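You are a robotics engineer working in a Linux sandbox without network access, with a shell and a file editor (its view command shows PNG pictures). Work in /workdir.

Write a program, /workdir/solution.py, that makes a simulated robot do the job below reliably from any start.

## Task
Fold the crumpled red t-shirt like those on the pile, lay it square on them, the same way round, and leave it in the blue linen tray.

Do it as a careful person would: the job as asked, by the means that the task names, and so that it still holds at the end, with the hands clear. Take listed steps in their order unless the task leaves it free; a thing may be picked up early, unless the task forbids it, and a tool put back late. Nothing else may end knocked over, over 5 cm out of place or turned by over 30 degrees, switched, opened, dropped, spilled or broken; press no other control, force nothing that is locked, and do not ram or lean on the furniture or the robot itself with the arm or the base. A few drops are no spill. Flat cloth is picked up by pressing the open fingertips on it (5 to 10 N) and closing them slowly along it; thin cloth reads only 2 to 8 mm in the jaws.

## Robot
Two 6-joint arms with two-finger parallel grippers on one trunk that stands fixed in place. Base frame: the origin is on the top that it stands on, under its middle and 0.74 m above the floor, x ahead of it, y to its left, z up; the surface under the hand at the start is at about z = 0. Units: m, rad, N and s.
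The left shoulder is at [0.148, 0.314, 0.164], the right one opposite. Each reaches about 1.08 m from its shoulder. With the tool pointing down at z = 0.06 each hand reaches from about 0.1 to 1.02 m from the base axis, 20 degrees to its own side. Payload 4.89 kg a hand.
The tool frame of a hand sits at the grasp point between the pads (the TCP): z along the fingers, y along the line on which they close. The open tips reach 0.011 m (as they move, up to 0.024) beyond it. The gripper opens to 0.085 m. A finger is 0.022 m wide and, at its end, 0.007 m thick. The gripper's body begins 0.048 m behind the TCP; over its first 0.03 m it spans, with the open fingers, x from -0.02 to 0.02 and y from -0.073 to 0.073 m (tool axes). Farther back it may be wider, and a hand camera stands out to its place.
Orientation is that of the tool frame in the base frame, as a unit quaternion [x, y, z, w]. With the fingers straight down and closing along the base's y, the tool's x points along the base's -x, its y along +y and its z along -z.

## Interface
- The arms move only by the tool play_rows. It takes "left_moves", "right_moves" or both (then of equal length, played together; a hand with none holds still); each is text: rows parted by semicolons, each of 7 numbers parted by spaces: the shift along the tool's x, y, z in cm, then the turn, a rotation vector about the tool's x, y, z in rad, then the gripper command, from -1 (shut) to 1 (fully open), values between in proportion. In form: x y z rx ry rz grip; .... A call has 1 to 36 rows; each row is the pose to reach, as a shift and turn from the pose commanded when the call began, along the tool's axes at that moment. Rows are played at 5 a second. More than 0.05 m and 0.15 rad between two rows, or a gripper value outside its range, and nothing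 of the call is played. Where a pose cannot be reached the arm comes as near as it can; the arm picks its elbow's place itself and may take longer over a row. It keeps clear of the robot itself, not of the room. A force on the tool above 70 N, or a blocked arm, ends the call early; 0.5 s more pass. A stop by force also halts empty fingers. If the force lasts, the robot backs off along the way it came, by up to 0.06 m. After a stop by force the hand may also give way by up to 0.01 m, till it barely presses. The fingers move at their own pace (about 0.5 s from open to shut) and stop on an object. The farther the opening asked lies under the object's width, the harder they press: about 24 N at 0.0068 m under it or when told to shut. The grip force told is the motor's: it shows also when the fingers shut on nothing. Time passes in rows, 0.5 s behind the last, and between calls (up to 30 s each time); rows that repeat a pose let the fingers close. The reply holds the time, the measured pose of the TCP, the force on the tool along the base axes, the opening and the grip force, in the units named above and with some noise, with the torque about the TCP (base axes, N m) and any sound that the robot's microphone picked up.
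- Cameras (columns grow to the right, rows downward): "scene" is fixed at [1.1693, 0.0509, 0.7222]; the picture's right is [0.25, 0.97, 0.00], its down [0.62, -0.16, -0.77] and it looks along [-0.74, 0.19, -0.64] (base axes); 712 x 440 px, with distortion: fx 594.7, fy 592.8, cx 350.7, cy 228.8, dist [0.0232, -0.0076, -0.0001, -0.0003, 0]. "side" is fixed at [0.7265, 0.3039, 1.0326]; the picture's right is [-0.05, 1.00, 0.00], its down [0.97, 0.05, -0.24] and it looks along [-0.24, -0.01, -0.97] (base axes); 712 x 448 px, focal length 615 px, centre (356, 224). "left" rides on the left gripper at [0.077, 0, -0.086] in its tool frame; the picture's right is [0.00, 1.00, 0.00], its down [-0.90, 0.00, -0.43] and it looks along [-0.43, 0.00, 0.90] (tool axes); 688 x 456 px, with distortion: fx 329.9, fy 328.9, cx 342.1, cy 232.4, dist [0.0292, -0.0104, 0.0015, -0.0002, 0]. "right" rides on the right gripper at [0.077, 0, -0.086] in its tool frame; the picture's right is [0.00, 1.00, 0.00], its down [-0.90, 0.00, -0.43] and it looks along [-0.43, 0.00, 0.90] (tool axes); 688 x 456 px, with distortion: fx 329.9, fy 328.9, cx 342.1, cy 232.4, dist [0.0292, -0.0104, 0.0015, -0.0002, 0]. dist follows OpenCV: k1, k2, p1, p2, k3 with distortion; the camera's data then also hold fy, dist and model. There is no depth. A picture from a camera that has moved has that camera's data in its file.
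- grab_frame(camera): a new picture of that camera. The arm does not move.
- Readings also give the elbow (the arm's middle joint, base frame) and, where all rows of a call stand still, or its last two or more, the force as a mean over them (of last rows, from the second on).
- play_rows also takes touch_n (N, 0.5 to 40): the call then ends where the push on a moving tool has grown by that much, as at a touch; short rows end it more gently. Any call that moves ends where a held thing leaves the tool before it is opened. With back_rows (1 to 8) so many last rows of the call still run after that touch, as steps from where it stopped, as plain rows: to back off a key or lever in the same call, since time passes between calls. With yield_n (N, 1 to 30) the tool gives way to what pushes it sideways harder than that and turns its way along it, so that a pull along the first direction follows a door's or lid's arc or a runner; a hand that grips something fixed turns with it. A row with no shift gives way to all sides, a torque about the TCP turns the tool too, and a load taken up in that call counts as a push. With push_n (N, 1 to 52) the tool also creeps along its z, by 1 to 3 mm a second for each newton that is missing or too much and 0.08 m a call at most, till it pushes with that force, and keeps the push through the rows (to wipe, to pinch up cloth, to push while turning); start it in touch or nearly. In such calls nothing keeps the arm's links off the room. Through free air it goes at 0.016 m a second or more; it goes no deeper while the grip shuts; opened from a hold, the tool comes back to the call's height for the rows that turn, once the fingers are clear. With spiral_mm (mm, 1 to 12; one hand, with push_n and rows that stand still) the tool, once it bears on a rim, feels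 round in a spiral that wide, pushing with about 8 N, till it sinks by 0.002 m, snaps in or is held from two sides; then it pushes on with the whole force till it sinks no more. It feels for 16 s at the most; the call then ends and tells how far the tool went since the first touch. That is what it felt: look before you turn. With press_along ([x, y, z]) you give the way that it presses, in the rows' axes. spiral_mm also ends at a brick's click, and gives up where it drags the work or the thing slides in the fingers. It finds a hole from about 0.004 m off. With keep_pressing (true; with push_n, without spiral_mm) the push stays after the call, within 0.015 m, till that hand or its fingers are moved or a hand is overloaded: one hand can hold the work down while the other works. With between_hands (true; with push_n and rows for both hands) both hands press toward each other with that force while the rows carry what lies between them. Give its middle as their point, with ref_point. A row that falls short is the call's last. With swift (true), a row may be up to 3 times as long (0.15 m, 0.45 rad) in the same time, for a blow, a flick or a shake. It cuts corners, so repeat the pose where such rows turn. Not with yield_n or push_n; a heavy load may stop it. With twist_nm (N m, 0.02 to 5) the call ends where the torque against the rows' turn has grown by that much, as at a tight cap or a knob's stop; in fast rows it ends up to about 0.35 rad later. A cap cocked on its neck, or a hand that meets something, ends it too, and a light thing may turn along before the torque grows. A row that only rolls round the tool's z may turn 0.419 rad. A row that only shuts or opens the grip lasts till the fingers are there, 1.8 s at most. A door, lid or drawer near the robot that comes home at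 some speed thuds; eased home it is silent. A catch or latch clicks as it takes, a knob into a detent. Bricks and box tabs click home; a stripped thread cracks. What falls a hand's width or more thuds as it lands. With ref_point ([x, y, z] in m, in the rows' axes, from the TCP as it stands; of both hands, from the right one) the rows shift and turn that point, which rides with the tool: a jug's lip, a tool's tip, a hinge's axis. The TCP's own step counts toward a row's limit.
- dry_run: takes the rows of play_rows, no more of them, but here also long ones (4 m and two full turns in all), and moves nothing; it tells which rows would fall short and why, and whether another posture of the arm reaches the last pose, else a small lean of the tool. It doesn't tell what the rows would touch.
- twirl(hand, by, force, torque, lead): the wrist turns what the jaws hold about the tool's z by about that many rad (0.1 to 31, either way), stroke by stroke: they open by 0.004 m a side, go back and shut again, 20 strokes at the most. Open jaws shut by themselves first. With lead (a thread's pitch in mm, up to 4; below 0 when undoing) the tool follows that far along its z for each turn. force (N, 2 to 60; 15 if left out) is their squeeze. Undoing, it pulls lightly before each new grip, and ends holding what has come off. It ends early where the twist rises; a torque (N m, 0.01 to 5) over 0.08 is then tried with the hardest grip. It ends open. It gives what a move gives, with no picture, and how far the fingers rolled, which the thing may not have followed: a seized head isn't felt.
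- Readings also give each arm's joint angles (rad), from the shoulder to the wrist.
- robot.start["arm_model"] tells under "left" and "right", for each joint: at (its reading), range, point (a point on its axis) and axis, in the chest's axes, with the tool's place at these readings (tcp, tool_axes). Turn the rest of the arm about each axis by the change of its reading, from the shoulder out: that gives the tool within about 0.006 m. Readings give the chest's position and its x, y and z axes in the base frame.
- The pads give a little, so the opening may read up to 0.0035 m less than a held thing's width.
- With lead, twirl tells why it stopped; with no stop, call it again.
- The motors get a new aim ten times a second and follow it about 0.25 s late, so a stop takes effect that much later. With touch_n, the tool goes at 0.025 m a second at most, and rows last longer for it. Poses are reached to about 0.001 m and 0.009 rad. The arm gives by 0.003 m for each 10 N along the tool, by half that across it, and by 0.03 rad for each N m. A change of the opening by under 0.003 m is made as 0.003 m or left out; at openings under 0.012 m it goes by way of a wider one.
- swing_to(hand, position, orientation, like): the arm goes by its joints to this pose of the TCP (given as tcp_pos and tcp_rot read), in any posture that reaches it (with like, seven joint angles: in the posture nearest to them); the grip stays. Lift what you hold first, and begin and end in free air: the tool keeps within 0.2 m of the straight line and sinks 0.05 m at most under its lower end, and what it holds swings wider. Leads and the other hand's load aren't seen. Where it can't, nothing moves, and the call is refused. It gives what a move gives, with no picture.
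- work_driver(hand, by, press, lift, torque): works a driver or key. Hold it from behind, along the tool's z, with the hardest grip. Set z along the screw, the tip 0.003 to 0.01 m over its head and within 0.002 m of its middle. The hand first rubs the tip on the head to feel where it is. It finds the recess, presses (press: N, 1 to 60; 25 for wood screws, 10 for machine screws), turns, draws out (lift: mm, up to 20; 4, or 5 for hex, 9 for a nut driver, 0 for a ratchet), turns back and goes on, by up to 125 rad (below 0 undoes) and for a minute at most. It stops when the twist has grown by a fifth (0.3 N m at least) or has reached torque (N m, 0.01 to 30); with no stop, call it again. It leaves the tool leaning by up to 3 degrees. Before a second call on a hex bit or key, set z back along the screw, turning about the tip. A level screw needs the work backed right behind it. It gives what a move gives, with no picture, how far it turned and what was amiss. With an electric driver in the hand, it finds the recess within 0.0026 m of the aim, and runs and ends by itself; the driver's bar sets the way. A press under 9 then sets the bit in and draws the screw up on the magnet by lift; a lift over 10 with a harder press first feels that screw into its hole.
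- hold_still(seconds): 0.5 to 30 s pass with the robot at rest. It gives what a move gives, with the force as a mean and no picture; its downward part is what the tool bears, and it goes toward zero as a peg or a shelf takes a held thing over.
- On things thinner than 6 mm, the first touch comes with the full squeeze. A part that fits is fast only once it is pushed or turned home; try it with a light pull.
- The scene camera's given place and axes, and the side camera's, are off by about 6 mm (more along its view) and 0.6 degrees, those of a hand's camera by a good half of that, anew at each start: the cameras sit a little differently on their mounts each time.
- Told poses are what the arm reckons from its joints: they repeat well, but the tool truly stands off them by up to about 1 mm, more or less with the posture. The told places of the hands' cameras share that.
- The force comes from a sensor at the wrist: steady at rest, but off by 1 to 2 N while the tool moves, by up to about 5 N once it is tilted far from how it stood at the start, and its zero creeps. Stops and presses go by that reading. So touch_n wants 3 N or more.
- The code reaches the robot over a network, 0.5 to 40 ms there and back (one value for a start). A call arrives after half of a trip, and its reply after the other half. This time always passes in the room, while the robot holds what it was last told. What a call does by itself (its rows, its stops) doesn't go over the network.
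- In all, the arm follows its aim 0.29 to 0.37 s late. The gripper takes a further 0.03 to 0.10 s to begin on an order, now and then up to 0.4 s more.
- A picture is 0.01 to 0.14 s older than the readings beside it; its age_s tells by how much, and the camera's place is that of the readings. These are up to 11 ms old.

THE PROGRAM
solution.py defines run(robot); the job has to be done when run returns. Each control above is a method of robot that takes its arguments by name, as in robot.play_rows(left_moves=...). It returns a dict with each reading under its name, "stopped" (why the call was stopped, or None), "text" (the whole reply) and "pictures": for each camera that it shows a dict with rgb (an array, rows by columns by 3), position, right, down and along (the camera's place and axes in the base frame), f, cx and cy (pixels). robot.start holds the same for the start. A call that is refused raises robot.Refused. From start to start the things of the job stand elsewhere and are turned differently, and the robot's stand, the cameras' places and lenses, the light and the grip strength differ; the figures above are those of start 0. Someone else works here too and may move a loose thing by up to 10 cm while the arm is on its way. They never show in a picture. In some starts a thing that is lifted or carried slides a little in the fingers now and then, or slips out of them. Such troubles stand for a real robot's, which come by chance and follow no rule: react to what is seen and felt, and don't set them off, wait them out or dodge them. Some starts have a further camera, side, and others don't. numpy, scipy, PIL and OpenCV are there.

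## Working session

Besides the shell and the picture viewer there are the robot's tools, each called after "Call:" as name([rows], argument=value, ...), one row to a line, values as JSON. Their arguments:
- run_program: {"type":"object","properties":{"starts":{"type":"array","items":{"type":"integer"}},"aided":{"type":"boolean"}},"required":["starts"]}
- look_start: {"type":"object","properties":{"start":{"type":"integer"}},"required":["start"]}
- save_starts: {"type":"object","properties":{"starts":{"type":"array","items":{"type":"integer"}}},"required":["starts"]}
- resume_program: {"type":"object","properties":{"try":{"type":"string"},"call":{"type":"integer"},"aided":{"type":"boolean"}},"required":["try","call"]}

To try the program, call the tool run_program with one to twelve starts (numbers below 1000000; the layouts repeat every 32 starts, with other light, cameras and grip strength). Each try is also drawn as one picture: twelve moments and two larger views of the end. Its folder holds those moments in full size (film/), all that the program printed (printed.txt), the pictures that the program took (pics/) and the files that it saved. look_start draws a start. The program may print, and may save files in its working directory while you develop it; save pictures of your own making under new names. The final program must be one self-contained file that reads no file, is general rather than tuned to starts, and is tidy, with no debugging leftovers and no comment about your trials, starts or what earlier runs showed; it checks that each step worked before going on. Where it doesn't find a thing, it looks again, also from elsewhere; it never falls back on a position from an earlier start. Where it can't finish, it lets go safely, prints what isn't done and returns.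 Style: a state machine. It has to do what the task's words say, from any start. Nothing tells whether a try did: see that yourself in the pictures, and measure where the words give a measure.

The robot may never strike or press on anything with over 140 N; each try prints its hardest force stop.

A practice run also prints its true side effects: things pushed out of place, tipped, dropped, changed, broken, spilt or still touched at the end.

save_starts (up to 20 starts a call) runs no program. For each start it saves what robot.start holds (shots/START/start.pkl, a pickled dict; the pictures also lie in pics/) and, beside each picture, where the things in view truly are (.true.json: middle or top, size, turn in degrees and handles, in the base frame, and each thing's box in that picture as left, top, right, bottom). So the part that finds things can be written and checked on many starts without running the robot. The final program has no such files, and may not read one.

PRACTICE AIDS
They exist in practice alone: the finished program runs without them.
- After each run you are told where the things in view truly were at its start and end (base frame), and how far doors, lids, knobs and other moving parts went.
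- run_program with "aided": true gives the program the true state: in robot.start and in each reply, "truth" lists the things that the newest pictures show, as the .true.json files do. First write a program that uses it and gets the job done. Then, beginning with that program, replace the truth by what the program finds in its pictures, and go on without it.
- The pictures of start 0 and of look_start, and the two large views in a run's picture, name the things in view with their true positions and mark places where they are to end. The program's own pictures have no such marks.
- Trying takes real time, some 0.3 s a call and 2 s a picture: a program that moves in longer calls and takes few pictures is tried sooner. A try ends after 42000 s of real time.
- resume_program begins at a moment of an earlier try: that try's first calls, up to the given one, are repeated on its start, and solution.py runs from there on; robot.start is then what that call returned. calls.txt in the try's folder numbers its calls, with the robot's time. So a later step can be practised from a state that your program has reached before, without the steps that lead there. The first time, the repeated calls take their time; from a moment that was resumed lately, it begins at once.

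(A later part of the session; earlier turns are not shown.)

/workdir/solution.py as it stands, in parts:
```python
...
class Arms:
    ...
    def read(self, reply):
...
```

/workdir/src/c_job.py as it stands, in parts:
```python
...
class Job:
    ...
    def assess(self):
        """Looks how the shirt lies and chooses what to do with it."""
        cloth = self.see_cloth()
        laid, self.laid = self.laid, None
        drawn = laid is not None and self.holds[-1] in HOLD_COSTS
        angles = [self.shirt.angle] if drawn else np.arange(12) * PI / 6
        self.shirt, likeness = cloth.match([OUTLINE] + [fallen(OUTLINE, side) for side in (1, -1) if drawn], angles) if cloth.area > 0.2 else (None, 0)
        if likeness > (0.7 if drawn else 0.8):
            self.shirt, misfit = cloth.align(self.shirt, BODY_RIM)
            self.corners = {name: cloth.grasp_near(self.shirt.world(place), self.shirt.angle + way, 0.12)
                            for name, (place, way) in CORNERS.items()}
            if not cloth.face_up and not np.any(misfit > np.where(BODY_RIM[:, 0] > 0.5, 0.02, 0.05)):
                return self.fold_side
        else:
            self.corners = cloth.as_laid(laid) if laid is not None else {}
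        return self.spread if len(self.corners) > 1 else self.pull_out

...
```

```bash
cd /workdir; cat src/a_arms.py
```

```text
"""Fold the crumpled red t-shirt and lay it square on the pile in the linen tray.

The shirt is spread by holding it at two corners and drawing it over the table until it lies flat
on its face. One side is folded in and the hem is brought up to the shoulders. Lifted by the folded
side, it is then let down on the pile in a zigzag that tucks the other side under. Every state
begins with a look, and whatever goes wrong leads back to spreading.
"""
import copy
import itertools
import math
from collections import namedtuple
from functools import partial

import cv2
import numpy as np
from scipy.optimize import minimize
from scipy.spatial.transform import Rotation

PI = math.pi


class Trouble(Exception):
    """A step did not do what it should."""


class NoWay(Trouble):
    """The arms cannot make a move."""


# ---------------------------------------------------------------- plane geometry

def unit(angle):
    return np.stack([np.cos(angle), np.sin(angle)], -1)


def bearing(vector):
    return np.arctan2(vector[..., 1], vector[..., 0])


def length(vector):
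    return np.linalg.norm(vector, axis=-1)


def wrap(angle, middle=0.0):
    return (angle - middle + PI) % (2 * PI) - PI + middle


class Frame:
    """A place and heading on the table, or an array of them."""

    def __init__(self, origin, angle):
        self.origin, self.angle = np.asarray(origin, float), angle
        self.x, self.y = unit(angle), unit(angle + PI / 2)

    def world(self, points):
        points = np.asarray(points, float)
        return self.origin + points[..., :1] * self.x + points[..., 1:2] * self.y

    def local(self, points):
        offset = np.asarray(points, float)[..., :2] - self.origin
        return np.stack([(offset * self.x).sum(-1), (offset * self.y).sum(-1)], -1)

    def moved(self, shift):
        return Frame(self.world(shift), self.angle)


def outside_box(points, half):
    """Signed distance from a box that is centred on the origin."""
    excess = np.abs(points) - half
    return length(np.maximum(excess, 0)) + np.minimum(excess.max(-1), 0)


# ---------------------------------------------------------------- the things of the job

TRAY_HALF = np.array([0.195, 0.16])
TRAY_RIM = 0.009
PILE_HALF = np.array([0.186, 0.143])
PILE_TOP = 0.043
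COUNTER_TOP, CLUTTER_TOP = 0.125, 0.4


def off_robot(points):
    """How far points on the table are from the feet of the robot's mast and arms."""
    return np.min([length(points) - 0.05] + [length(points - base[:2]) - 0.08 for base in BASES.values()], 0)


class Room:
    """What the arms have to keep clear of. The tray's x points away from the collars."""

    def __init__(self, cameras):
        self.cameras = np.array(cameras).reshape(-1, 3)
        self.table = self.table_half = self.tray = None
        self.slack = 0.0

    def for_pushing(self):
        """The same room for a hand that has to touch the tray and come close to the counter."""
        room = copy.copy(self)
        room.tray, room.slack = None, 0.035
        return room

    def on_table(self, points):
        return -outside_box(self.table.local(points), self.table_half)

    def off_tray(self, points):
        return outside_box(self.tray.local(points), TRAY_HALF)

    def off_counter(self, points):
        """How far points are from the table's left edge, where a counter adjoins."""
        return self.table_half[1] - self.table.local(points)[..., 1]

    def free(self, points):
        """How far points lie inside the bare part of the table."""
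        return np.min([self.on_table(points), self.off_tray(points), off_robot(points)], 0)

    def clearance(self, centres, radii):
        x, y, z = np.moveaxis(centres, -1, 0)
        gaps = [z, np.hypot(x + 0.1 * z, y) - 0.045]
        gaps += [length(centres - camera) - 0.07 for camera in self.cameras]
        if self.tray is not None:
            gaps.append(np.hypot(np.maximum(self.off_tray(centres) + 0.012, 0), np.maximum(z - PILE_TOP, 0)))
        if self.table is not None:
            beside = self.off_counter(centres)
            gaps += [np.maximum(beside + self.slack, z - COUNTER_TOP), np.maximum(beside + 0.08, z - CLUTTER_TOP)]
        return np.min(gaps, 0) - radii


# ---------------------------------------------------------------- the arms

HANDS = ("left", "right")
OTHER = {"left": "right", "right": "left"}
BASES = {"left": np.array([0.06, 0.42, 0.164]), "right": np.array([0.06, -0.42, 0.164])}
UP = np.array([0.0, 0.0, 1.0])
DOWN = Rotation.from_quat([0, 1, 0, 0])
FINGERTIP = 0.022
OPEN, WIDE, AJAR, NARROW, SHUT = 1.0, 0.4, 0.0, -0.45, -1.0

# A pose is the fingertips' place, the hand's heading, its lean along and across that, and the grip.
YAW, PITCH, ROLL, GRIP = 3, 4, 5, 6
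ANY_LEAN = np.array([lean for lean in itertools.product(np.arange(-4, 5) * 0.3, repeat=2)
                     if math.hypot(*lean) < 1.3])
BOTH_TIPS_DOWN = np.array([(pitch, 0.0) for pitch in np.arange(-5, 6) * 0.2])

# An aim that rests has its lowest fingertip at the point's height, however the hand leans.
Aim = namedtuple("Aim", "point yaw grip leans rests", defaults=[ANY_LEAN, False])
Step = namedtuple("Step", "speed aims pause", defaults=[0.0])
Leg = namedtuple("Leg", "poses seconds")

GRIPPER = np.array([[0, 0, -0.07], [0, 0.045, -0.05], [0, -0.045, -0.05], [0.077, 0, -0.09],
                    [0, 0.02, -0.005], [0, -0.02, -0.005]])
RADII = np.repeat([0.075, 0.06, 0.065, 0.048, 0.046, 0.035, 0.028, 0.016], [2, 6, 2, 10, 6, 1, 3, 2])
MOVING = slice(5, -2)


def attitude(poses):
    zero = np.zeros(len(poses))
    turn = Rotation.from_rotvec(np.c_[zero, zero, poses[:, YAW]])
    return turn * Rotation.from_rotvec(np.c_[poses[:, ROLL], -poses[:, PITCH], zero]) * DOWN


def fingertips(poses):
    """The two outer corners at the end of each finger, for each pose."""
    half = 0.007 + 0.02125 * (poses[:, GRIP] + 1)
    ahead = np.interp(poses[:, GRIP], [-1, 0, 0.4, 0.65, 1], [0.024, 0.022, 0.0186, 0.0158, 0.011]) - FINGERTIP
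    corners = np.stack([np.c_[x + 0 * half, y * half, ahead] for y in (1, -1) for x in (0.011, -0.011)], 1)
    return poses[:, None, :3] + corners @ attitude(poses).as_matrix().transpose(0, 2, 1)


def aimed(aim):
    """The poses that serve an aim, one for each of its leans."""
    count = len(aim.leans)
    poses = np.c_[np.tile([*aim.point, aim.yaw], (count, 1)), aim.leans, np.full(count, aim.grip)]
    if aim.rests:
        poses[:, 2] += aim.point[2] - fingertips(poses)[..., 2].min(1)
    return poses


def arm_shape(hand, poses):
    """Centres of the spheres that cover the arm, and its leeway at each of its limits (1 is ample)."""
    axes = attitude(poses).as_matrix()
    along, base, inward = axes[:, :, 2], BASES[hand], 1 if hand == "right" else -1
    tcp = poses[:, :3] - FINGERTIP * along - base
    wrist = tcp - 0.242 * along
    radius = np.maximum(length(wrist[:, :2]), 0.134)
    azimuth = bearing(wrist) - inward * np.arcsin(0.1333 / radius)
    ahead = np.c_[unit(azimuth), 0 * azimuth]
    normal = np.cross(UP, ahead)
    link = np.cross(along, normal)
    spread = length(link)
    link /= spread[:, None] + 1e-9
    offset = inward * normal
    forearm = wrist - 0.0997 * link - 0.1333 * offset
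    span = length(forearm)
    bend = np.arccos(np.clip((span ** 2 - 0.425 ** 2 - 0.3922 ** 2) / (2 * 0.425 * 0.3922), -1, 1))
    lift = (np.arctan2((forearm * ahead).sum(1), forearm[:, 2])
            - np.arctan2(0.3922 * np.sin(bend), 0.425 + 0.3922 * np.cos(bend)))
    elbow = 0.425 * (np.sin(lift)[:, None] * ahead + np.cos(lift)[:, None] * UP)
    roll = wrap(np.arctan2((axes[:, :, 1] * link).sum(1), -(axes[:, :, 0] * link).sum(1)), azimuth - poses[:, YAW])
    links = [(0 * offset - 0.1 * UP, 0 * offset, 2), (0.138 * offset, elbow + 0.138 * offset, 6),
             (elbow + 0.07 * offset, elbow, 2), (0.85 * elbow + 0.15 * forearm, forearm, 7),
             (forearm + 0.045 * offset, forearm + 0.133 * offset, 3), (wrist - 0.05 * link, wrist, 2),
             (wrist + 0.04 * along, wrist + 0.15 * along, 4)]
    centres = [np.linspace(start, end, count, axis=1) for start, end, count in links]
    centres.append(tcp[:, None] + GRIPPER @ axes.transpose(0, 2, 1))
    centres = np.concatenate(centres, 1)
    itself = length(centres[:, -10:, None] - centres[:, None, :6]) - RADII[-10:, None] - RADII[:6]
    leeway = [(0.808 - span) / 0.04, (span - 0.2) / 0.06, (radius - 0.235) / 0.04, (spread - 0.3) / 0.2,
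              (2.9 - np.abs(roll)) / 0.4, (itself.min((1, 2)) - 0.03) / 0.04]
    return centres + base, np.stack(leeway, 1)


def arm_gaps(left, right):
    """The least gap between every one of some shapes of the left arm and of the right one."""
    a, b = (shapes.reshape(-1, 3).astype(np.float32) for shapes in (left, right))
    distance = np.sqrt(np.maximum((a * a).sum(1)[:, None] + (b * b).sum(1) - 2 * a @ b.T, 0))
    distance = distance.reshape(len(left), len(RADII), len(right), len(RADII))
    return ((distance - RADII.astype(np.float32)).min(3) - RADII[:, None]).min(1)


def strain(leeway):
    return np.where(leeway < 0, np.inf, 2 * np.clip(1 - leeway, 0, 1) ** 2)


def cheapest(costs, changes):
    """Dynamic programming over a chain of choices; changes holds one matrix for each axis of a cost."""
    totals = [costs[0]]
    for cost, change in zip(costs[1:], changes):
        total = totals[-1]
        for matrix in change:
            total = (total[..., None] + matrix.reshape(len(matrix), *[1] * (total.ndim - 1), -1)).min(0)
        totals.append(total + cost)
    picks = [np.unravel_index(totals[-1].argmin(), totals[-1].shape)]
    for total, change in zip(totals[-2::-1], changes[::-1]):
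        total = total + sum(np.ix_(*[matrix[:, k] for matrix, k in zip(change, picks[-1])]))
        picks.append(np.unravel_index(total.argmin(), total.shape))
    return totals[-1].min(), picks[::-1]


class Course:
    """The leans open to one hand along a chain of aims."""

    def __init__(self, hand, aims, room, extra):
        poses = [aimed(aim) for aim in aims]
        stacked = np.vstack(poses)
        shapes, leeway = arm_shape(hand, stacked)
        gap = room.clearance(shapes[:, MOVING], RADII[MOVING]).min(1)
        cost = strain(leeway).sum(1) + 0.3 * strain(gap / 0.015) + 0.5 * length(stacked[:, PITCH:GRIP]) ** 2
        cost[0] = extra
        cuts = np.cumsum([len(p) for p in poses])[:-1]
        keep = [np.isfinite(c) for c in np.split(cost, cuts)]
        self.cost = np.inf
        if all(k.any() for k in keep):
            self.poses, self.shapes, self.costs = ([part[k] for part, k in zip(np.split(whole, cuts), keep)]
                                                   for whole in (stacked, shapes, cost))
            self.changes = [0.25 * length(a[:, None, PITCH:GRIP] - b[:, PITCH:GRIP]) ** 2
                            / (length(a[0, :3] - b[0, :3]) + 0.003) for a, b in zip(self.poses, self.poses[1:])]
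            self.cost = cheapest(self.costs, [[c] for c in self.changes])[0]


class Arms:
    """Plans and plays moves of both hands."""

    def __init__(self, robot, room):
        self.robot, self.room = robot, room
        self.pose, self.holding = {}, set()
        self.read(robot.start)

    def read(self, reply):
        self.reply = reply
        for hand in HANDS:
            turn = Rotation.from_quat(reply[hand + "_tcp_rot"])
            point = np.array(reply[hand + "_tcp_pos"]) + turn.apply(FINGERTIP * UP)
            _, _, z, w = (turn * DOWN.inv()).as_quat()
            last = self.pose.get(hand, [0, 0, 0, bearing(point - BASES[hand]), 0, 0, OPEN])
            yaw = wrap(2 * math.atan2(z, w), last[YAW])
            roll, pitch, _ = (Rotation.from_rotvec(-yaw * UP) * turn * DOWN.inv()).as_rotvec()
            self.pose[hand] = np.array([*point, yaw, -pitch, roll, last[GRIP]])

    def point(self, hand):
        return self.pose[hand][:3].copy()

    def gap(self, hand):
        return self.reply[hand + "_finger_gap"]

    def lowest(self, hand):
        return fingertips(self.pose[hand][None])[0, :, 2].min()

    def backward(self, hand, distance):
        return attitude(self.pose[hand][None]).apply(-distance * UP)[0]

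    def here(self, hand, shift=(0, 0, 0), grip=None):
        pose = self.pose[hand]
        return Aim(pose[:3] + shift, pose[YAW], pose[GRIP] if grip is None else grip, pose[None, PITCH:GRIP])

    def plan(self, *legs, twists=(0.0,), period=PI, loose=(), room=None):
        """Chooses the leans for legs of steps and returns the cost and the legs to follow.

        A hand that holds nothing, or is named as loose, may have one of the twists and any number of
        periods added to its yaws. The others keep the twist that they have toward their first aim.
        """
        steps = [step for leg in legs for step in leg]
        ends = {}
        for hand in HANDS:
            pose = self.pose[hand]
            ends[hand] = [Aim(pose[:3], pose[YAW], pose[GRIP], pose[None, PITCH:GRIP])]
            for step in steps:
                ends[hand].append(step.aims.get(hand, ends[hand][-1]))
        counts = [max(math.ceil(max(length(np.subtract(aims[k + 1].point, aims[k].point)) / 0.14,
                                    3 if k == 0 else abs(aims[k + 1].yaw - aims[k].yaw) / 0.6, 1))
                      for aims in ends.values()) for k in range(len(steps))]
        bound = self.holding - set(loose)
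        options = [self.courses(hand, ends[hand], counts, twists, period, hand in bound, room or self.room)
                   for hand in HANDS]
        best = (np.inf,)
        for left, right in sorted(itertools.product(*options), key=lambda pair: pair[0].cost + pair[1].cost)[:12]:
            if left.cost + right.cost > best[0] - 1:
                break
            costs = [a[:, None] + b + 2 * strain((arm_gaps(p, q) - 0.01) / 0.05) if k else a[:, None] + b
                     for k, (a, b, p, q) in enumerate(zip(left.costs, right.costs, left.shapes, right.shapes))]
            cost, picks = cheapest(costs, list(zip(left.changes, right.changes)))
            if cost < best[0]:
                best = cost, np.array([[p[i], q[j]] for p, q, (i, j) in zip(left.poses, right.poses, picks)])
        if len(best) == 1:
            raise NoWay("the arms cannot make the move")
        return best[0], self.timed(best[1], legs, counts)

    @staticmethod
    def courses(hand, ends, counts, twists, period, bound, room):
        moved = [aim is not ends[0] for aim in ends]
        if not any(moved):
            turns = [(0.0, 0.0)]
        else:
            first = ends[moved.index(True)]
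            if bound:
                turns = [(ends[0].yaw - first.yaw, 0.0)]
            else:
                middle = bearing(np.asarray(first.point) - BASES[hand])
                turns = [(twist + k * period, 2 * abs(twist) + 0.3 * abs(first.yaw + twist + k * period - ends[0].yaw))
                         for twist in twists for k in range(-4, 5)
                         if abs(first.yaw + twist + k * period - middle) < 3.2]
        found = []
        for turn, extra in turns:
            turned = [aim._replace(yaw=aim.yaw + turn, leans=aim.leans * (-1) ** round(turn / PI)) if flag else aim
                      for aim, flag in zip(ends, moved)]
            chain = turned[:1]
            for a, b, count in zip(turned, turned[1:], counts):
                far = length(np.subtract(a.point, b.point)) > 0.06 or abs(a.yaw - b.yaw) > 0.3
                for share in np.arange(1, count) / count:
                    point, yaw = (np.multiply(p, 1 - share) + np.multiply(q, share) for p, q in zip(a[:2], b[:2]))
                    chain.append(Aim(point, yaw, b.grip, np.vstack([ANY_LEAN] * int(far) + [a.leans[:1], b.leans])))
                chain.append(b)
            found.append(Course(hand, chain, room, extra))
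        return [course for course in found if course.cost < np.inf]

    @staticmethod
    def timed(nodes, legs, counts):
        done, counts, result = 0, iter(counts), []
        for leg in legs:
            poses, seconds = [nodes[done]], [0.0]
            for step in leg:
                for _ in range(next(counts)):
                    done += 1
                    change = nodes[done] - poses[-1]
                    turn = length(change[:, YAW:GRIP]).max()
                    seconds.append(max(length(change[:, :3]).max() / step.speed, turn / 1.4, 0.01))
                    poses.append(nodes[done])
                if step.pause:
                    poses.append(poses[-1])
                    seconds.append(step.pause)
            result.append(Leg(np.array(poses), np.cumsum(seconds)))
        return result

    def follow(self, leg, **options):
        count = math.ceil(leg.seconds[-1] / 0.2)
        times = np.arange(1, count + 1) / count * leg.seconds[-1]
        nodes = np.array([[self.pose[hand] for hand in HANDS], *leg.poses[1:]]).reshape(len(leg.poses), -1)
        rows = np.array([np.interp(times, leg.seconds, column) for column in nodes.T]).T.reshape(count, 2, -1)
        shapes = [arm_shape(hand, rows[:, k])[0] for k, hand in enumerate(HANDS)]
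        if np.diag(arm_gaps(*shapes)).min() < -0.005:
            raise NoWay("the arms would meet")
        for first in range(0, count, 36):
            stopped = self.play({hand: rows[first:first + 36, k] for k, hand in enumerate(HANDS)}, **options)
            if stopped:
                return stopped
        if max(length(self.point(hand) - rows[-1, k, :3]) for k, hand in enumerate(HANDS)) > 0.02:
            raise Trouble("an arm fell short")
        return None

    def go(self, *steps, **options):
        self.follow(self.plan(steps, **options)[1][0])

    def play(self, rows, **options):
        """Plays rows of poses for some hands; returns why a touch ended them, if one did."""
        for hand, poses in rows.items():
            poses = np.vstack([self.pose[hand], poses])
            turns = attitude(poses)
            tcp = poses[:, :3] - turns.apply(FINGERTIP * UP)
            back = turns[0].inv()
            table = np.c_[100 * back.apply(tcp - tcp[0]), (back * turns).as_rotvec(), poses[:, GRIP].clip(-1, 1)]
            options[hand + "_moves"] = "; ".join(" ".join(f"{v:.4f}" for v in row) for row in table[1:])
            if length(np.diff(tcp, axis=0)).max() > 0.049 or (turns[:-1].inv() * turns[1:]).magnitude().max() > 0.145:
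                options["swift"] = True
        try:
            reply = self.robot.play_rows(**options)
        except self.robot.Refused as refusal:
            raise NoWay(f"a move was refused: {refusal}") from refusal
        for hand, poses in rows.items():
            self.pose[hand] = poses[-1]
        self.read(reply)
        lost = {hand for hand in self.holding if self.gap(hand) < 0.0012}
        self.holding -= lost
        if lost:
            raise Trouble("the cloth slipped out of the " + " and the ".join(sorted(lost)) + " hand")
        if reply["stopped"] and ("touch_n" not in options or "limit" in reply["stopped"]):
            raise Trouble(reply["stopped"])
        return reply["stopped"]

    def still(self, hands, grips, rises=0.0):
        """Rows that work the fingers and at most raise the hands a little."""
        rows = {hand: np.tile(self.pose[hand], (len(grips), 1)) for hand in hands}
        for poses in rows.values():
            poses[:, GRIP] = grips
            poses[:, 2] += rises
        return rows

    def closing(self, hand, press):
        """Rows that shut a resting hand while its lowest fingertip goes on pressing.

        Where the fingers stand at different heights, the upper one keeps its place and the lower one sweeps up to it.
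        """
        grips = np.r_[np.linspace(self.pose[hand][GRIP], -0.6, 4 + int(self.pose[hand][GRIP] > 0.2) * 2), SHUT, SHUT]
        poses = self.still([hand], grips)[hand]
        tips = fingertips(poses)
        upper = tips[:, tips[0, :, 2].argmax()]
        if np.ptp(tips[0, ::2, 2]) > 0.01:
            poses[:, :2] += upper[0, :2] - upper[:, :2]
            poses[1:-1, GRIP] = grips[:-2]
        lowest = tips[..., 2].min(1)
        poses[:, 2] += lowest[0] - lowest + np.clip(0.0003 * (self.reply[hand + "_force"][2] - press), -0.002, 0.01)
        return poses

    def pinch(self, hands, press=7):
        """Closes fingers that rest on the cloth; those that catch nothing try again, feeling for the pressure."""
        self.play({hand: self.closing(hand, press) for hand in hands})
        for again in (True, False):
            self.holding |= {hand for hand in hands if self.gap(hand) > 0.0014}
            hands = [hand for hand in hands if hand not in self.holding]
            if not hands:
                return
            if again:
                self.play(self.still(hands, [AJAR] * 3, [0.008, 0.008, 0]))
                self.play(self.still(hands, [AJAR] * 3 + [SHUT]), push_n=7)
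        raise Trouble("a pinch caught no cloth")

    def release(self, hands=HANDS, rise=0.11):
        """Opens the fingers and raises them clear."""
        self.holding -= set(hands)
        self.play(self.still(hands, [AJAR] * 5, rise * np.array([0, 0.04, 0.27, 0.64, 1])))
```

```bash
cd /workdir; cat src/b_eyes.py; cat src/dev.py; cat real.sh build.sh
```

```text
# ---------------------------------------------------------------- seeing

CELL = 0.0025
CORNER = np.array([-0.4, -0.85])
GRID = CORNER + CELL * np.stack(np.meshgrid(np.arange(620), np.arange(760), indexing="ij"), -1).astype(np.float32)
FINGER = np.array([[x, y, z] for x in (-0.017, 0.017)
                   for y, z in [(0.038, 0.016), (0.06, 0.016), (0.03, -0.05), (0.09, -0.025), (0.09, -0.05)]])


def project(picture, points):
    offset = points - np.float32(picture["position"])
    x, y, depth = (offset @ np.float32(picture[axis]) for axis in ("right", "down", "along"))
    x, y = x / np.maximum(depth, 1e-3), y / np.maximum(depth, 1e-3)
    k1, k2, p1, p2, k3 = np.float32(picture.get("dist", [0] * 5))
    r2 = np.minimum(x * x + y * y, 3)
    gain = 1 + r2 * (k1 + r2 * (k2 + r2 * k3))
    x, y = (x * gain + np.clip(2 * p1 * x * y + p2 * (r2 + 2 * x * x), -0.1, 0.1),
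            y * gain + np.clip(2 * p2 * x * y + p1 * (r2 + 2 * y * y), -0.1, 0.1))
    return np.stack([picture["f"] * x + picture["cx"], picture.get("fy", picture["f"]) * y + picture["cy"]], -1), depth


def sample(image, points, blank=0):
    """Values of a map of the table at points."""
    cells = ((np.asarray(points) - CORNER) / CELL).astype(np.float32)
    rows = cells.reshape(-1, cells.shape[-2] if cells.ndim > 1 else 1, 2)
    values = cv2.remap(image.astype(np.float32, copy=False), rows[..., 1], rows[..., 0], cv2.INTER_LINEAR,
                       borderValue=blank)
    return values.reshape(cells.shape[:-1])


def disc(radius):
    size = 2 * round(radius / CELL) + 1
    return cv2.getStructuringElement(cv2.MORPH_ELLIPSE, (size, size))


def morph(mask, operation, radius):
    return cv2.morphologyEx(mask.astype(np.uint8), operation, disc(radius)) > 0


def distance_to(mask):
    return cv2.distanceTransform((~mask).astype(np.uint8), cv2.DIST_L2, 5) * CELL


def signed_distance(outline):
    """A map of how far inside an outline each place is."""
    mask = np.zeros(GRID.shape[:2], np.uint8)
    cv2.fillPoly(mask, [((outline - CORNER) / CELL)[:, ::-1].round().astype(np.int32)], 1)
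    return distance_to(mask == 0) - distance_to(mask > 0)


def largest(mask):
    """The largest patch of a mask, with its holes filled."""
    patch = np.zeros(mask.shape, np.uint8)
    rings, _ = cv2.findContours(mask.astype(np.uint8), cv2.RETR_EXTERNAL, cv2.CHAIN_APPROX_NONE)
    if rings:
        cv2.drawContours(patch, [max(rings, key=cv2.contourArea)], 0, 1, -1)
    return patch > 0


def area(mask):
    return mask.sum() * CELL ** 2


def box(half):
    return np.array([[1, 1], [-1, 1], [-1, -1], [1, -1]]) * half


def inner_points(outline, step):
    """A lattice of points that fills an outline."""
    low, high = outline.min(0), outline.max(0)
    counts = np.ceil((high - low) / step)
    axes = [a + (np.arange(n) + 0.5) / n * (b - a) for a, b, n in zip(low, high, counts)]
    ring = outline.astype(np.float32)
    return np.array([p for p in itertools.product(*axes) if cv2.pointPolygonTest(ring, p, False) > 0])


def rim_points(outline, step):
    """Points all along an outline."""
    return np.vstack([np.linspace(a, b, math.ceil(length(b - a) / step), endpoint=False)
                      for a, b in zip(outline, np.roll(outline, -1, 0))])


def cover_points(outline):
    return np.vstack([inner_points(outline, 0.07), rim_points(outline, 0.05)])


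def fit(points, evidence, guesses, blur=0.006):
    """The frame, at or near one of the guesses, in which the points gather the most evidence."""
    coarse, fine = (cv2.GaussianBlur(evidence.astype(np.float32), (0, 0), width / CELL) for width in (0.02, blur))

    def descend(image, start, reach):
        return minimize(lambda p: -sample(image, Frame(p[:2], p[2]).world(points)).mean(), start, method="Nelder-Mead",
                        options=dict(initial_simplex=start + reach * np.diag([1, 1, 3, 0])[:, :3],
                                     xatol=reach / 30, fatol=1, maxfev=150))

    rough = sorted((descend(coarse, np.r_[g.origin, g.angle], 0.04) for g in guesses), key=lambda r: r.fun)
    best = min((descend(fine, r.x, 0.012) for r in rough[:3]), key=lambda r: r.fun)
    return Frame(best.x[:2], best.x[2])


class View:
    """A hand camera's picture in colours relative to the table's, and the part that the robot leaves clear."""

    def __init__(self, picture, hand, arms):
        self.picture = picture
        rgb = cv2.GaussianBlur(picture["rgb"].astype(np.float32), (0, 0), 0.7)
        clear = np.ones(rgb.shape[:2], np.uint8)
        for arm in HANDS:
            spheres = arm_shape(arm, arms.pose[arm][None])[0][0][:-10 if arm == hand else None]
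            pixels, depth = project(picture, spheres)
            for (u, v), z, radius in zip(pixels, depth, RADII):
                if z > 0.07:
                    stretch = math.hypot(picture["f"], u - picture["cx"], v - picture["cy"])
                    if stretch < 2.2 * picture["f"]:
                        cv2.circle(clear, (int(u), int(v)), int(stretch * (radius + 0.012) / z), 0, -1)
        turn = attitude(arms.pose[hand][None])[0]
        for side in (1, -1):
            corners = arms.point(hand) + turn.apply(FINGER * [1, side, 1] - FINGERTIP * UP)
            cv2.fillConvexPoly(clear, cv2.convexHull(project(picture, corners)[0].astype(np.int32)), 0)
        pixels = rgb[clear > 0][::7]
        low, high = np.percentile(pixels.min(1), [80, 95])
        white = pixels[(pixels.min(1) >= low) & (pixels.min(1) <= high)].mean(0)
        self.layers = np.dstack([rgb / white, clear]).astype(np.float32)

    def from_above(self, height):
        pixels, depth = project(self.picture, np.dstack([GRID, np.full(GRID.shape[:2], height, np.float32)]))
        layers = cv2.remap(self.layers, pixels.astype(np.float32), None, cv2.INTER_LINEAR)
        return layers[..., :3], (layers[..., 3] > 0.99) & (depth > 0.05)


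class Plan:
    """What some views show of a level plane, as maps."""

    def __init__(self, views, height):
        shape = GRID.shape[:2]
        self.seen, self.blue, self.yellow, unlike = (np.zeros(shape, bool) for _ in range(4))
        self.light = np.zeros(shape, np.float32)
        for view in views:
            colour, clear = view.from_above(height)
            r, g, b = np.moveaxis(colour, -1, 0)
            self.seen |= clear
            self.blue |= clear & (b - r > 0.35 * b + 0.03) & (b > 1.2 * g)
            yellow = clear & (r - b > 0.4 * r + 0.1) & (g > 0.68 * r)
            self.yellow |= yellow
            unlike |= clear & ~yellow & (r - (g + b) / 2 < 0.22 * r + 0.015)
            self.light = np.maximum(self.light, colour.min(-1) * clear)
        self.red = morph(self.seen & ~unlike, cv2.MORPH_OPEN, 0.003)
        self.yellow = morph(self.yellow, cv2.MORPH_OPEN, 0.005)


def find_tray(views, last=None):
    """The tray's frame: blue along its rim, red inside and nothing of either around it."""
    plan = Plan(views, TRAY_RIM)
    rim = plan.blue & (distance_to(plan.red) < 0.04) & (distance_to(plan.light > 0.6) < 0.04)
    patch = largest(morph(rim, cv2.MORPH_DILATE, 0.04)) & rim
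    if area(patch) < (0.003 if last is None else 0.0002):
        raise Trouble("the tray is not in sight")
    near = np.minimum(distance_to(patch), distance_to(plan.yellow & (distance_to(patch) < 0.25))) < 0.2
    if last is not None:
        near |= outside_box(last.local(GRID), TRAY_HALF) < 0.02
    pile = plan.red & near
    evidence = 2.0 * (plan.blue | plan.yellow) + 0.3 * pile - (plan.seen & ~plan.blue & ~pile)
    guesses = [Frame(GRID[mask].mean(0), angle) for mask in (patch, pile, plan.yellow & near) if mask.any()
               for angle in np.arange(4) * PI / 4]
    if last is not None:
        guesses = [last] + [guess for guess in guesses if length(guess.origin - last.origin) < 0.13]
    tray = fit(inner_points(box(TRAY_HALF), 0.008), evidence, guesses, 0.004)
    return tray, sample(plan.seen, tray.world(inner_points(box(TRAY_HALF + 0.02), 0.02))).mean()


def find_pile(views, tray):
    """The frame of the pile's top shirt, whose x points away from the collar."""
    plan = Plan(views, PILE_TOP)
    top = largest(plan.red & (outside_box(tray.local(GRID), TRAY_HALF) < 0.02))
    points = inner_points(PILE_OUTLINE, 0.006)
    return fit(points, 2.0 * top - plan.seen, [tray, Frame(tray.origin, tray.angle + PI)], 0.004)


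def find_table(views, tray):
    """The table's frame and half size, from the straight lines where its pale top ends."""
    plan = Plan(views, 0.0)
    light = cv2.GaussianBlur(plan.light, (0, 0), 1.5)
    slope = np.dstack(np.gradient(light))
    plain = morph(plan.seen & ~plan.red & ~plan.blue, cv2.MORPH_ERODE, 0.012)
    edge = plain & (length(slope) > 0.022) & (light > 0.5) & (outside_box(tray.local(GRID), TRAY_HALF) > 0.005)
    points, outward, weight = GRID[edge], bearing(-slope[edge]), length(slope[edge])
    pale = GRID[largest(morph(light > 0.65, cv2.MORPH_OPEN, 0.02))]
    best = (-1,)
    for angle in tray.angle + np.arange(-0.3, 0.3, 0.01):
        score, limits = 0, []
        for normal in angle + np.arange(4) * PI / 2:
            facing = np.abs(wrap(outward - normal)) < 0.35
            least = max(tray.origin @ unit(normal) + 0.14, *(base[:2] @ unit(normal) + 0.04 for base in BASES.values()))
            votes, bins = np.histogram(points[facing] @ unit(normal), np.arange(least, 1.2, 0.004),
                                       weights=weight[facing])
            votes = np.convolve(votes, [1, 2, 1], "same")
            score += votes.max()
            limits.append(bins[votes.argmax()] + 0.002 if votes.max() > 15 else None)
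        best = max(best, (score, angle, limits))
    _, angle, limits = best
    far, left, near, right = (limit or np.percentile(pale @ unit(angle + k * PI / 2), 99.5)
                              for k, limit in enumerate(limits))
    return Frame([0, 0], angle).moved([(far - near) / 2, (left - right) / 2]), np.array([far + near, left + right]) / 2


def symmetric(half):
    return np.vstack([half, np.flip(half, 0) * [1, -1]])


# The flat shirt: x from the hem toward the collar, y to the left of that.
HALF_OUTLINE = np.array([(0, 0.233), (0.406, 0.24), (0.387, 0.292), (0.503, 0.375), (0.603, 0.208), (0.65, 0.075),
                         (0.632, 0.03)])
OUTLINE = symmetric(HALF_OUTLINE)
COVER = cover_points(OUTLINE)
INSIDE = signed_distance(OUTLINE)
SHIRT_LENGTH, SHOULDER = OUTLINE[:, 0].max(), 0.625
SIDE_FOLD = PILE_HALF[1]
PILE_OUTLINE = symmetric(np.array([PILE_HALF, (-0.15, 0.143), (-0.186, 0.073), (-0.172, 0.03)]))
# The points to take the shirt by, by kind and side: the place and the way that it faces.
CORNERS = {(kind, side): (place * np.array([1, side]), side * way) for side in (1, -1) for kind, place, way in
           [("hem", HALF_OUTLINE[0], 0.75 * PI), ("sleeve", HALF_OUTLINE[3], 0.435 * PI), ("shoulder", (0.585, 0.238), 0.54)]}
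BODY_RIM = np.array([(x, y) for x, y in rim_points(OUTLINE, 0.05) if x < 0.37 or abs(y) < 0.17])
PRINT = np.array([0.465, 0.0])
INSET = 0.02
HOLDS = [place - INSET * unit(bearing(place - COVER.mean(0))) for place in rim_points(OUTLINE, 0.035)]


def folded_outline(side, hem):
    """The outline with one side folded in, from the collar to a line across the body."""
    rest = OUTLINE[5:] * [1, side]
    rest[-1, 0] = hem
    return np.vstack([[(hem, side * SIDE_FOLD), (SHOULDER, side * SIDE_FOLD)], rest])


def fallen(outline, side):
    """An outline whose sleeve on one side has fallen over."""
    return outline[side * outline[:, 1] < 0.25]


def grasp_place(corner):
    place, way = CORNERS[corner]
    return place - INSET * unit(way)


class Cloth:
    """The loose shirt as it lies on the table."""

    def __init__(self, views, room):
        plan = Plan(views, 0.006)
        self.bare = (room.on_table(GRID) > 0.005) & (room.off_tray(GRID) > 0.01)
        self.known = plan.seen & self.bare
        red = morph(plan.red & (room.on_table(GRID) > -0.02) & (room.off_tray(GRID) > 0.01), cv2.MORPH_CLOSE, 0.003)
        self.mask = largest(red)
        self.area = area(self.mask)
        if self.area < 0.004:
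            raise Trouble("the shirt is not in sight")
        self.print = plan.yellow & self.mask
        self.face_up = area(self.print) > 0.001
        self.lettered = area(morph(self.mask, cv2.MORPH_ERODE, 0.04) & ~plan.red & (plan.light > 0.45)) > 0.00015
        self.centre = GRID[self.mask].mean(0)
        self.clear = self.known & ~self.mask
        self.hidden = area(morph(self.mask, cv2.MORPH_DILATE, 0.01) & self.bare & ~plan.seen)
        rim = self.mask & ~morph(self.mask, cv2.MORPH_ERODE, CELL) & (distance_to(self.clear) < 0.006)
        self.rim = GRID[rim].astype(float)
        self.evidence = 1.0 * self.mask - self.clear

    def match(self, outlines, angles):
        """The frame in which one of some outlines covers the cloth best, and their intersection over union."""
        found = []
        for outline in outlines:
            points = inner_points(outline, 0.01)
            middle = points.mean(0)
            frame = fit(points - middle, self.evidence, [Frame(self.centre, angle) for angle in angles]).moved(-middle)
            size = cv2.contourArea(outline.astype(np.float32))
            both, bare = (sample(mask, frame.world(points)).mean() * size for mask in (self.mask, self.clear))
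            found.append((frame, both / (area(self.mask & self.known) + bare)))
        return max(found, key=lambda pair: pair[1])

    def align(self, frame, points):
        """The frame near a given one that puts the collar and the sides on the cloth's rim, and how far points are from it."""
        distance = np.abs(distance_to(self.mask) - distance_to(~self.mask))
        middle = PRINT
        frame = fit(BODY_RIM[BODY_RIM[:, 0] > 0.1] - middle, np.exp(-distance / 0.015) * self.known, [frame.moved(middle)], CELL).moved(-middle)
        places = frame.world(points)
        return frame, np.where(sample(self.known, places) > 0.5, sample(distance, places), np.nan)

    def doubled(self, ends):
        """Fits a shirt that is doubled along a line near the ends that it was held by.

        Returns the intersection over union, that line's frame on the flat shirt and on the table, and
        how much of each layer is gathered in pleats along it.
        """
        line = Frame(ends.mean(0), bearing(ends[1] - ends[0]))
        line = Frame(line.origin, line.angle + PI * (line.local(self.centre)[1] < 0))
        points = GRID[::5, ::5][(self.mask | self.clear & (distance_to(self.mask) < 0.2))[::5, ::5]]
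        mask = sample(self.mask, points) > 0.5

        def frames(held, change):
            return (Frame(held.world([0, change[0]]), held.angle + change[1]),
                    Frame(line.world(change[2:4]), line.angle + change[4]), abs(change[5]))

        def misfit(change, held):
            held, fold, pleats = frames(held, change)
            local = fold.local(points)
            depth = np.maximum(*(sample(INSIDE, held.world((local + [0, pleats]) * [1, flip]), -1) for flip in (1, -1)))
            cover = np.clip(0.5 + np.minimum(depth, local[:, 1]) / 0.03, 0, 1)
            return (3 * np.sum((change * [1, 0.3, 1, 0.5, 0.3, 0.7]) ** 2)
                    - cover[mask].sum() / (mask.sum() + cover[~mask].sum()))

        start, span = np.array([0, 0, 0, -0.02, 0, 0.05]), min(length(ends[1] - ends[0]), 0.75)
        holds = [Frame((p + q) / 2, bearing(q - p)) for p, q in itertools.permutations(HOLDS, 2)
                 if p[1] > 0 and abs(length(q - p) - span) < 0.035]
        simplex = start + np.diag([0.03, 0.08, 0.03, 0.03, 0.08, 0.04, 0])[:, :6]
        fits = [(minimize(misfit, start, (held,), "Nelder-Mead", options=dict(initial_simplex=simplex, maxfev=170)), held)
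                for held in sorted(holds, key=lambda held: misfit(start, held))[:8]]
        if not fits:
            return 0, None, None, 0
        best, held = min(fits, key=lambda pair: pair[0].fun)
        return (-best.fun, *frames(held, best.x))

    def as_laid(self, ends):
        """Places for the fingers on the corners that lie open after the shirt was laid down doubled."""
        likeness, held, fold, pleats = self.doubled(ends)
        if likeness < 0.72:
            return {}
        mirror = int(np.sign(held.local(PRINT)[1]))
        grasps = {}
        for (kind, side), (place, way) in CORNERS.items():
            x, y = held.local(place)
            point = fold.world([x, max(abs(y) - pleats, 0)])
            if abs(y) > pleats + 0.05 and sample(INSIDE, held.world([x, -y]), -1) < -0.02:
                grasps[kind, side * mirror] = self.grasp_near(point, fold.angle + np.sign(y) * (way - held.angle), 0.09)
            elif length(ends - point).min() < 0.1:
                end = ends[length(ends - point).argmin()]
                grasps[kind, side * mirror] = self.grasp_near(end, bearing(end - ends.mean(0)), 0.09)
        return grasps

    def grasp_near(self, place, way, radius=0.06):
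        """A place for the fingers just inside the cloth's point that sticks out that way near a place."""
        near = self.rim[length(self.rim - place) < radius]
        if not len(near):
            return None
        tip = near[((near - place) @ unit(way) - 0.25 * length(near - place)).argmax()]
        inward = GRID[self.mask & (length(GRID - tip) < 0.04)].mean(0) - tip
        return tip + INSET * inward / length(inward)

    def tips(self):
        """Points of the outline with the way that they point, those that stick out the most first."""
        core = morph(self.mask, cv2.MORPH_OPEN, 0.0225)
        height = sample(distance_to(core if core.any() else self.mask) * (distance_to(self.print) > 0.06), self.rim)
        found = []
        for k in np.argsort(-height):
            if all(length(self.rim[k] - place) > 0.06 for place, _ in found):
                inward = GRID[self.mask & (length(GRID - self.rim[k]) < 0.04)].mean(0) - self.rim[k]
                found.append((self.rim[k], bearing(-inward)))
            if len(found) == 6:
                break
        return found

    def edge(self, frame, start, way):
        """How far the cloth goes from a point of a frame along a direction of it, over a strip some centimetres wide."""
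        along = np.arange(0, 0.5, CELL / 2)
        across = np.array([-way[1], way[0]]) * np.linspace(-0.015, 0.015, 5)[:, None, None]
        inside = sample(self.mask, frame.world(np.add(start, along[:, None] * way + across))) > 0.5
        return np.median(along[inside.argmin(1)])

    def squared(self, frame, side, stations):
        """The frame, near a given one, that fits the crease of a folded side and the collar's top; the crease's bulge."""
        widths = np.array([self.edge(frame, (x, 0), (0, side)) for x in stations])
        slope, width = np.polyfit(stations, widths, 1)
        frame = Frame(frame.world([0, side * (width - SIDE_FOLD)]), frame.angle + side * math.atan(slope))
        top = 0.55 + max(self.edge(frame, (0.55, y), (1, 0)) for y in np.array([0.08, 0.06, -0.06, -0.08]))
        return frame.moved([top - SHIRT_LENGTH, 0]), np.abs(widths - np.polyval([slope, width], stations)).max()


# ================================================================ development wrapper
import time as _time, pickle as _pickle, os as _os, traceback as _tb
DEV = dict(stop=None, resume=None, max_miss=1, states=30)
class _Log:
    f=None; n=0; t0=_time.time(); dir='.'; robot=None; calls=0; clock=0
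def _say(*a):
    m=' '.join(str(x) for x in a)
    if _Log.f is None: _Log.f=open(_Log.dir+'/log.txt','a')
    _Log.f.write(f'{_time.time()-_Log.t0:5.0f}s t={_Log.clock:5.1f} #{_Log.calls} {m}\n'); _Log.f.flush()
def _r(v,n=3): return np.round(np.asarray(v,float),n).tolist()
def _fr(f): return f'({f.origin[0]:.3f},{f.origin[1]:.3f},{math.degrees(f.angle):.1f})'
class _Spy:
    def __init__(s,r): s.r=r; s.start=r.start; s.Refused=r.Refused
    def __getattr__(s,name):
        def call(**k):
            o=getattr(s.r,name)(**k); _Log.calls+=1; _Log.clock=o.get('clock',_Log.clock)
            if name!='grab_frame':
                m=name[:4]+' '+','.join(a for a in k if 'moves' not in a and a!='swift')
                for h in HANDS: m+=f" | {_r(o[h+'_tcp_pos'])} F{_r(o[h+'_force'],1)} g{o[h+'_finger_gap']}"
                if o['stopped']: m+=' STOP '+o['stopped'][:80]
                for l in o['text'].split('\n'):
                    if 'reach' in l or 'sound' in l or 'heard' in l: m+='\n      ! '+l[:220]
                _say(' ',m)
                if DEV.get('film') and name=='play_rows' and min(o['left_finger_gap'],o['right_finger_gap'])<0.02 and 'push_n' not in k:
                    f=s.r.grab_frame(camera='scene'); _Log.calls+=1; cv2.imwrite(f"{_Log.dir}/c{_Log.calls:03d}_{_last.get('state','')}.jpg",(255*(f['pictures']['scene']['rgb'][:,:,::-1]/255.)**0.7).astype(np.uint8),[1,85])
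            for t in o.get('truth',None) or []:
                if name=='grab_frame' and t['name']=='red staff t-shirt': _last['truth']=t
                if name=='grab_frame' and t['name']=='red staff t-shirt' and 'neck' in t and t['neck']!=getattr(s,'neck',0): s.neck=t['neck']; _say('    truth open',t['lies_open'],'neck',t['neck'],'own',t['own_corners'],'top',t['top_z']); _last.get('state')=='check' and _say('    TRUTH',[x for x in o['truth'] if 'shirt' in x['name']])
            return o
        return call
def _px(p): return ((np.asarray(p)[...,:2]-CORNER)/CELL)[...,::-1].round().astype(np.int32)
_last={}
def _show(tag,views=None,z=0.006,lines=(),dots=(),mask=None):
    views=views or _last['views']; im=np.zeros((*GRID.shape[:2],3),np.float32); n=np.zeros(GRID.shape[:2],np.float32)
    for v in views: c,k=v.from_above(z); im+=c*k[...,None]; n+=k
    im=(np.clip(im/np.maximum(n,1)[...,None]*0.9,0,1)**0.75*255).astype(np.uint8)
    if mask is not None: cv2.drawContours(im,cv2.findContours(mask.astype(np.uint8),0,1)[0],-1,(255,255,0),1)
    for l in lines: cv2.polylines(im,[_px(l)],True,(0,255,255),1)
    for d in dots:
        if d is not None: cv2.circle(im,tuple(map(int,_px(d))),3,(0,255,0),-1)
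    im=np.ascontiguousarray(im[::-1,::-1][70:520,100:660]); cv2.putText(im,tag,(4,16),0,0.55,(255,128,0),2); _Log.n+=1
    cv2.imwrite(f'{_Log.dir}/d{_Log.n:02d}_{tag.split()[0]}.jpg',im[:,:,::-1],[1,88])
def _wrap(owner,name,after):
    f=getattr(owner,name) if not isinstance(owner,dict) else owner[name]
    def g(*a,**k):
        o=f(*a,**k); after(o,*a,**k); return o
    g.__name__=name
    if isinstance(owner,dict): owner[name]=g
    else: setattr(owner,name,g)
def _cloth(o,s,views,room): _last.update(views=list(views),cloth=s,room=room,lines=[],dots=[],tag=''); _say(f'  cloth area {s.area:.3f} hidden {s.hidden:.4f} up {s.face_up} letters {s.lettered} at {_r(s.centre)}')
def _match(o,s,outline,angles): _last['lines'].append(o[0].world(outline[0])); _last['tag']+=f' {o[1]:.2f}'; _say(f'  match {_fr(o[0])} iou {o[1]:.3f}')
def _laid(o,s,ends): _last['dots']+=list(o.values()); _say('  as_laid',{k:v is not None and _r(v) for k,v in o.items()})
def _flush(tag):
    if _last.get('cloth') is not None and _last.get('tag') is not None:
        r=_last['room']; _show(tag+_last['tag'],lines=_last['lines']+[r.table.world(box(r.table_half)),r.tray.world(box(TRAY_HALF))],dots=_last['dots'],mask=_last['cloth'].mask); _last['tag']=None
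def _pinch(s,hands,*a,**k):
    if _last.get('dots') is not None: _last['dots']+=[s.point(h) for h in hands]
    _flush(_last.get('state','')); return _pinch0(s,hands,*a,**k)
_pinch0=Arms.pinch; Arms.pinch=_pinch
_c0=Cloth.__init__
def _c1(s,*a): _flush(_last.get('state','')) if _last.get('lines') else None; _c0(s,*a); _cloth(None,s,*a)
Cloth.__init__=_c1
def _tagged(f):
    def g(*a,**k):
        if _last.get('tag') is None: _last['tag']=''
        return f(*a,**k)
    return g
def _dbl(o,s,ends):
    _say(f'  doubled iou {o[0]:.3f} pleats {o[3]:.3f}')
    if o[1] is not None: _last['tag']+=f' d{o[0]:.2f}'; q=o[1].local(np.vstack([np.linspace(a,b,8) for a,b in zip(OUTLINE,np.roll(OUTLINE,-1,0))])); q[:,1]=np.maximum(abs(q[:,1])-o[3],0); _last['lines']=[o[2].world(q)]
_wrap(Cloth,'doubled',_tagged(_dbl)); _wrap(Cloth,'match',_tagged(_match)); _wrap(Cloth,'as_laid',_laid)
_wrap(Cloth,'align',_tagged(lambda o,s,f,p:(_last['lines'].append(o[0].world(p)),_say(f'  align {_fr(o[0])} mm',np.nan_to_num(o[1]*1000,nan=-1).round().astype(int).tolist())))); _wrap(Cloth,'edge',lambda o,s,f,p,w:_say(f'  edge from {_r(p)} way {w}: {o:.3f}'))
_wrap(Cloth,'squared',_tagged(lambda o,s,f,sd,st:(_last['lines'].append(o[0].world(folded_outline(sd,0 if st[0]<0.2 else WAIST))),_say(f'  squared {_fr(o[0])} bulge {o[1]:.3f}'))))
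_wrap(globals(),'find_tray',lambda o,v,*a:_say('  tray',_fr(o[0]),f'seen {o[1]:.2f}'))
_wrap(globals(),'find_pile',lambda o,v,t:(_say('  pile',_fr(o)),_show('pile',v,PILE_TOP,[o.world(PILE_OUTLINE)])))
_wrap(globals(),'find_table',lambda o,v,t:(_say('  table',_fr(o[0]),_r(o[1])),_show('table',v,0,[o[0].world(box(o[1])),t.world(box(TRAY_HALF))])))
def _looked(o,*a,**k):
    _last.update(seen=o)
    if DEV.get('raw') and _last.get('state') in('survey','fold_hem','measure','check','finish','fetch_tray'):
        for i,v in enumerate(o):
            n=f"{_Log.dir}/r{_Log.calls:03d}_{_last['state']}{i}"; cv2.imwrite(n+'.jpg',v.picture['rgb'][:,:,::-1],[1,95]); _pickle.dump(({k:x for k,x in v.picture.items() if k!='rgb'},cv2.imencode('.png',v.layers[...,3].astype(np.uint8))[1]),open(n+'.pkl','wb'))
_wrap(Job,'look',_looked)
_lb0=Job.left_behind
def _lb(s):
    _last['truth']=None; _V=View.__init__; got=[]
    def v(o,*a): _V(o,*a); got.append(o)
    View.__init__=v; r=_lb0(s); View.__init__=_V; spot=s.shirt.world(box([0.04,0.02])+[0.56,s.side*0.11])
    _show('peel',got,0.006,[spot,s.shirt.world(folded_outline(s.side,WAIST))]); n=f"{_Log.dir}/r{_Log.calls:03d}_peel0"; cv2.imwrite(n+'.jpg',got[0].picture['rgb'][:,:,::-1],[1,95])
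    _pickle.dump(({k:x for k,x in got[0].picture.items() if k!='rgb'},cv2.imencode('.png',got[0].layers[...,3].astype(np.uint8))[1]),open(n+'.pkl','wb'))
    t=_last['truth']; _say('  left_behind',r,'scoop',BITE,TILT,SWEEP,'truth',t and t.get('neck'))
    if t and 'neck' in t: r=t['neck'][2]<0.02
    if r and DEV.get('scoops'): globals().update(zip(('BITE','TILT','SWEEP'),DEV['scoops'][s.scoops%len(DEV['scoops'])]))
    return r
Job.left_behind=_lb
def run(robot):
    robot=_Spy(robot); job=Job(robot); state=job.survey
    if DEV['resume']:
        c=np.array(robot.start['left_tcp_pos']+robot.start['right_tcp_pos']); import glob
        S=[_pickle.load(open(f,'rb')) for p in DEV['resume'] for f in glob.glob(p)]; S=min(S,key=lambda d:np.abs(d['at']-c).max())
        F=lambda v:Frame(*v[1:]) if isinstance(v,tuple) and v[:1]==('F',) else v
        job.__dict__.update({k:F(v) for k,v in S['job'].items()}); job.room.__dict__.update({k:F(v) for k,v in S['room'].items()})
        job.arms.pose=S['pose']; job.arms.holding=S['holding']; job.arms.read(robot.start); state=getattr(job,S['state']); _Log.calls=S['calls']
        if S['cloth']: job.cloth=Cloth.__new__(Cloth); job.cloth.__dict__.update(S['cloth']); job.cloth.evidence=1.0*job.cloth.mask-job.cloth.clear
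    DEV.get('setup',lambda j:None)(job)
    for _ in range(DEV['states']):
        name=state.__name__; _say('STATE',name); _last['state']=name
        P=lambda d:{k:('F',v.origin,v.angle) if isinstance(v,Frame) else v for k,v in d.items() if k not in('robot','room','arms','cloth','finals','option')}
        o=job.arms.reply
        _pickle.dump(dict(at=np.array(list(o['left_tcp_pos'])+list(o['right_tcp_pos'])),job=P(job.__dict__),room=P(job.room.__dict__),pose=job.arms.pose,holding=job.arms.holding,state=name,calls=_Log.calls,
                          cloth=job.cloth and {k:v for k,v in job.cloth.__dict__.items() if k!='evidence'}),open(f'{_Log.dir}/s{_Log.calls:03d}_{name}.pkl','wb'))
        if name==DEV['stop'] or _Log.clock>DEV.get('tmax',1e9) and name in('pull_out','trail','spread','recover'): break
        try:
            state=state()
            if name=='check': _show('check',_last['seen'],0.06,[job.pile.world(PILE_OUTLINE)])
        except Trouble as t:
            _say('TROUBLE',name,t)
            if job.misses>=DEV['max_miss']: break
            state=job.recover
        except Exception: _say(_tb.format_exc()); break
        if state is None: break
    _flush('end'); _say('END'); _Log.f.close(); _Log.f=None
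#!/bin/sh
# real.sh "DEV options" [extra src]
cd /workdir; o=$1; shift; ./build.sh "$@"; cp devsol.py solution.py; echo "DEV.update($o)" >> solution.py
#!/bin/sh
cd /workdir/src; cat a_arms.py b_eyes.py c_job.py > /workdir/final.py; cat /workdir/final.py dev.py "$@" > /workdir/devsol.py
```

```bash
cd /workdir; sed -i 's/np.where(BODY_RIM\[:, 0\] > 0.5, 0.02, 0.05)/np.where(BODY_RIM[:, 0] > 0.5, 0.025, 0.085)/' src/c_job.py; ./real.sh "max_miss=2,states=32,film=1,tmax=175,raw=1,scoops=[(0.04,0.65,0.034),(0.04,0.3,0.034),(0.045,0.8,0.04)]"; python3 -c "import ast;ast.parse(open('solution.py').read())"; tail -2 solution.py
```

```text
    _flush('end'); _say('END'); _Log.f.close(); _Log.f=None
DEV.update(max_miss=2,states=32,film=1,tmax=175,raw=1,scoops=[(0.04,0.65,0.034),(0.04,0.3,0.034),(0.045,0.8,0.04)])
```

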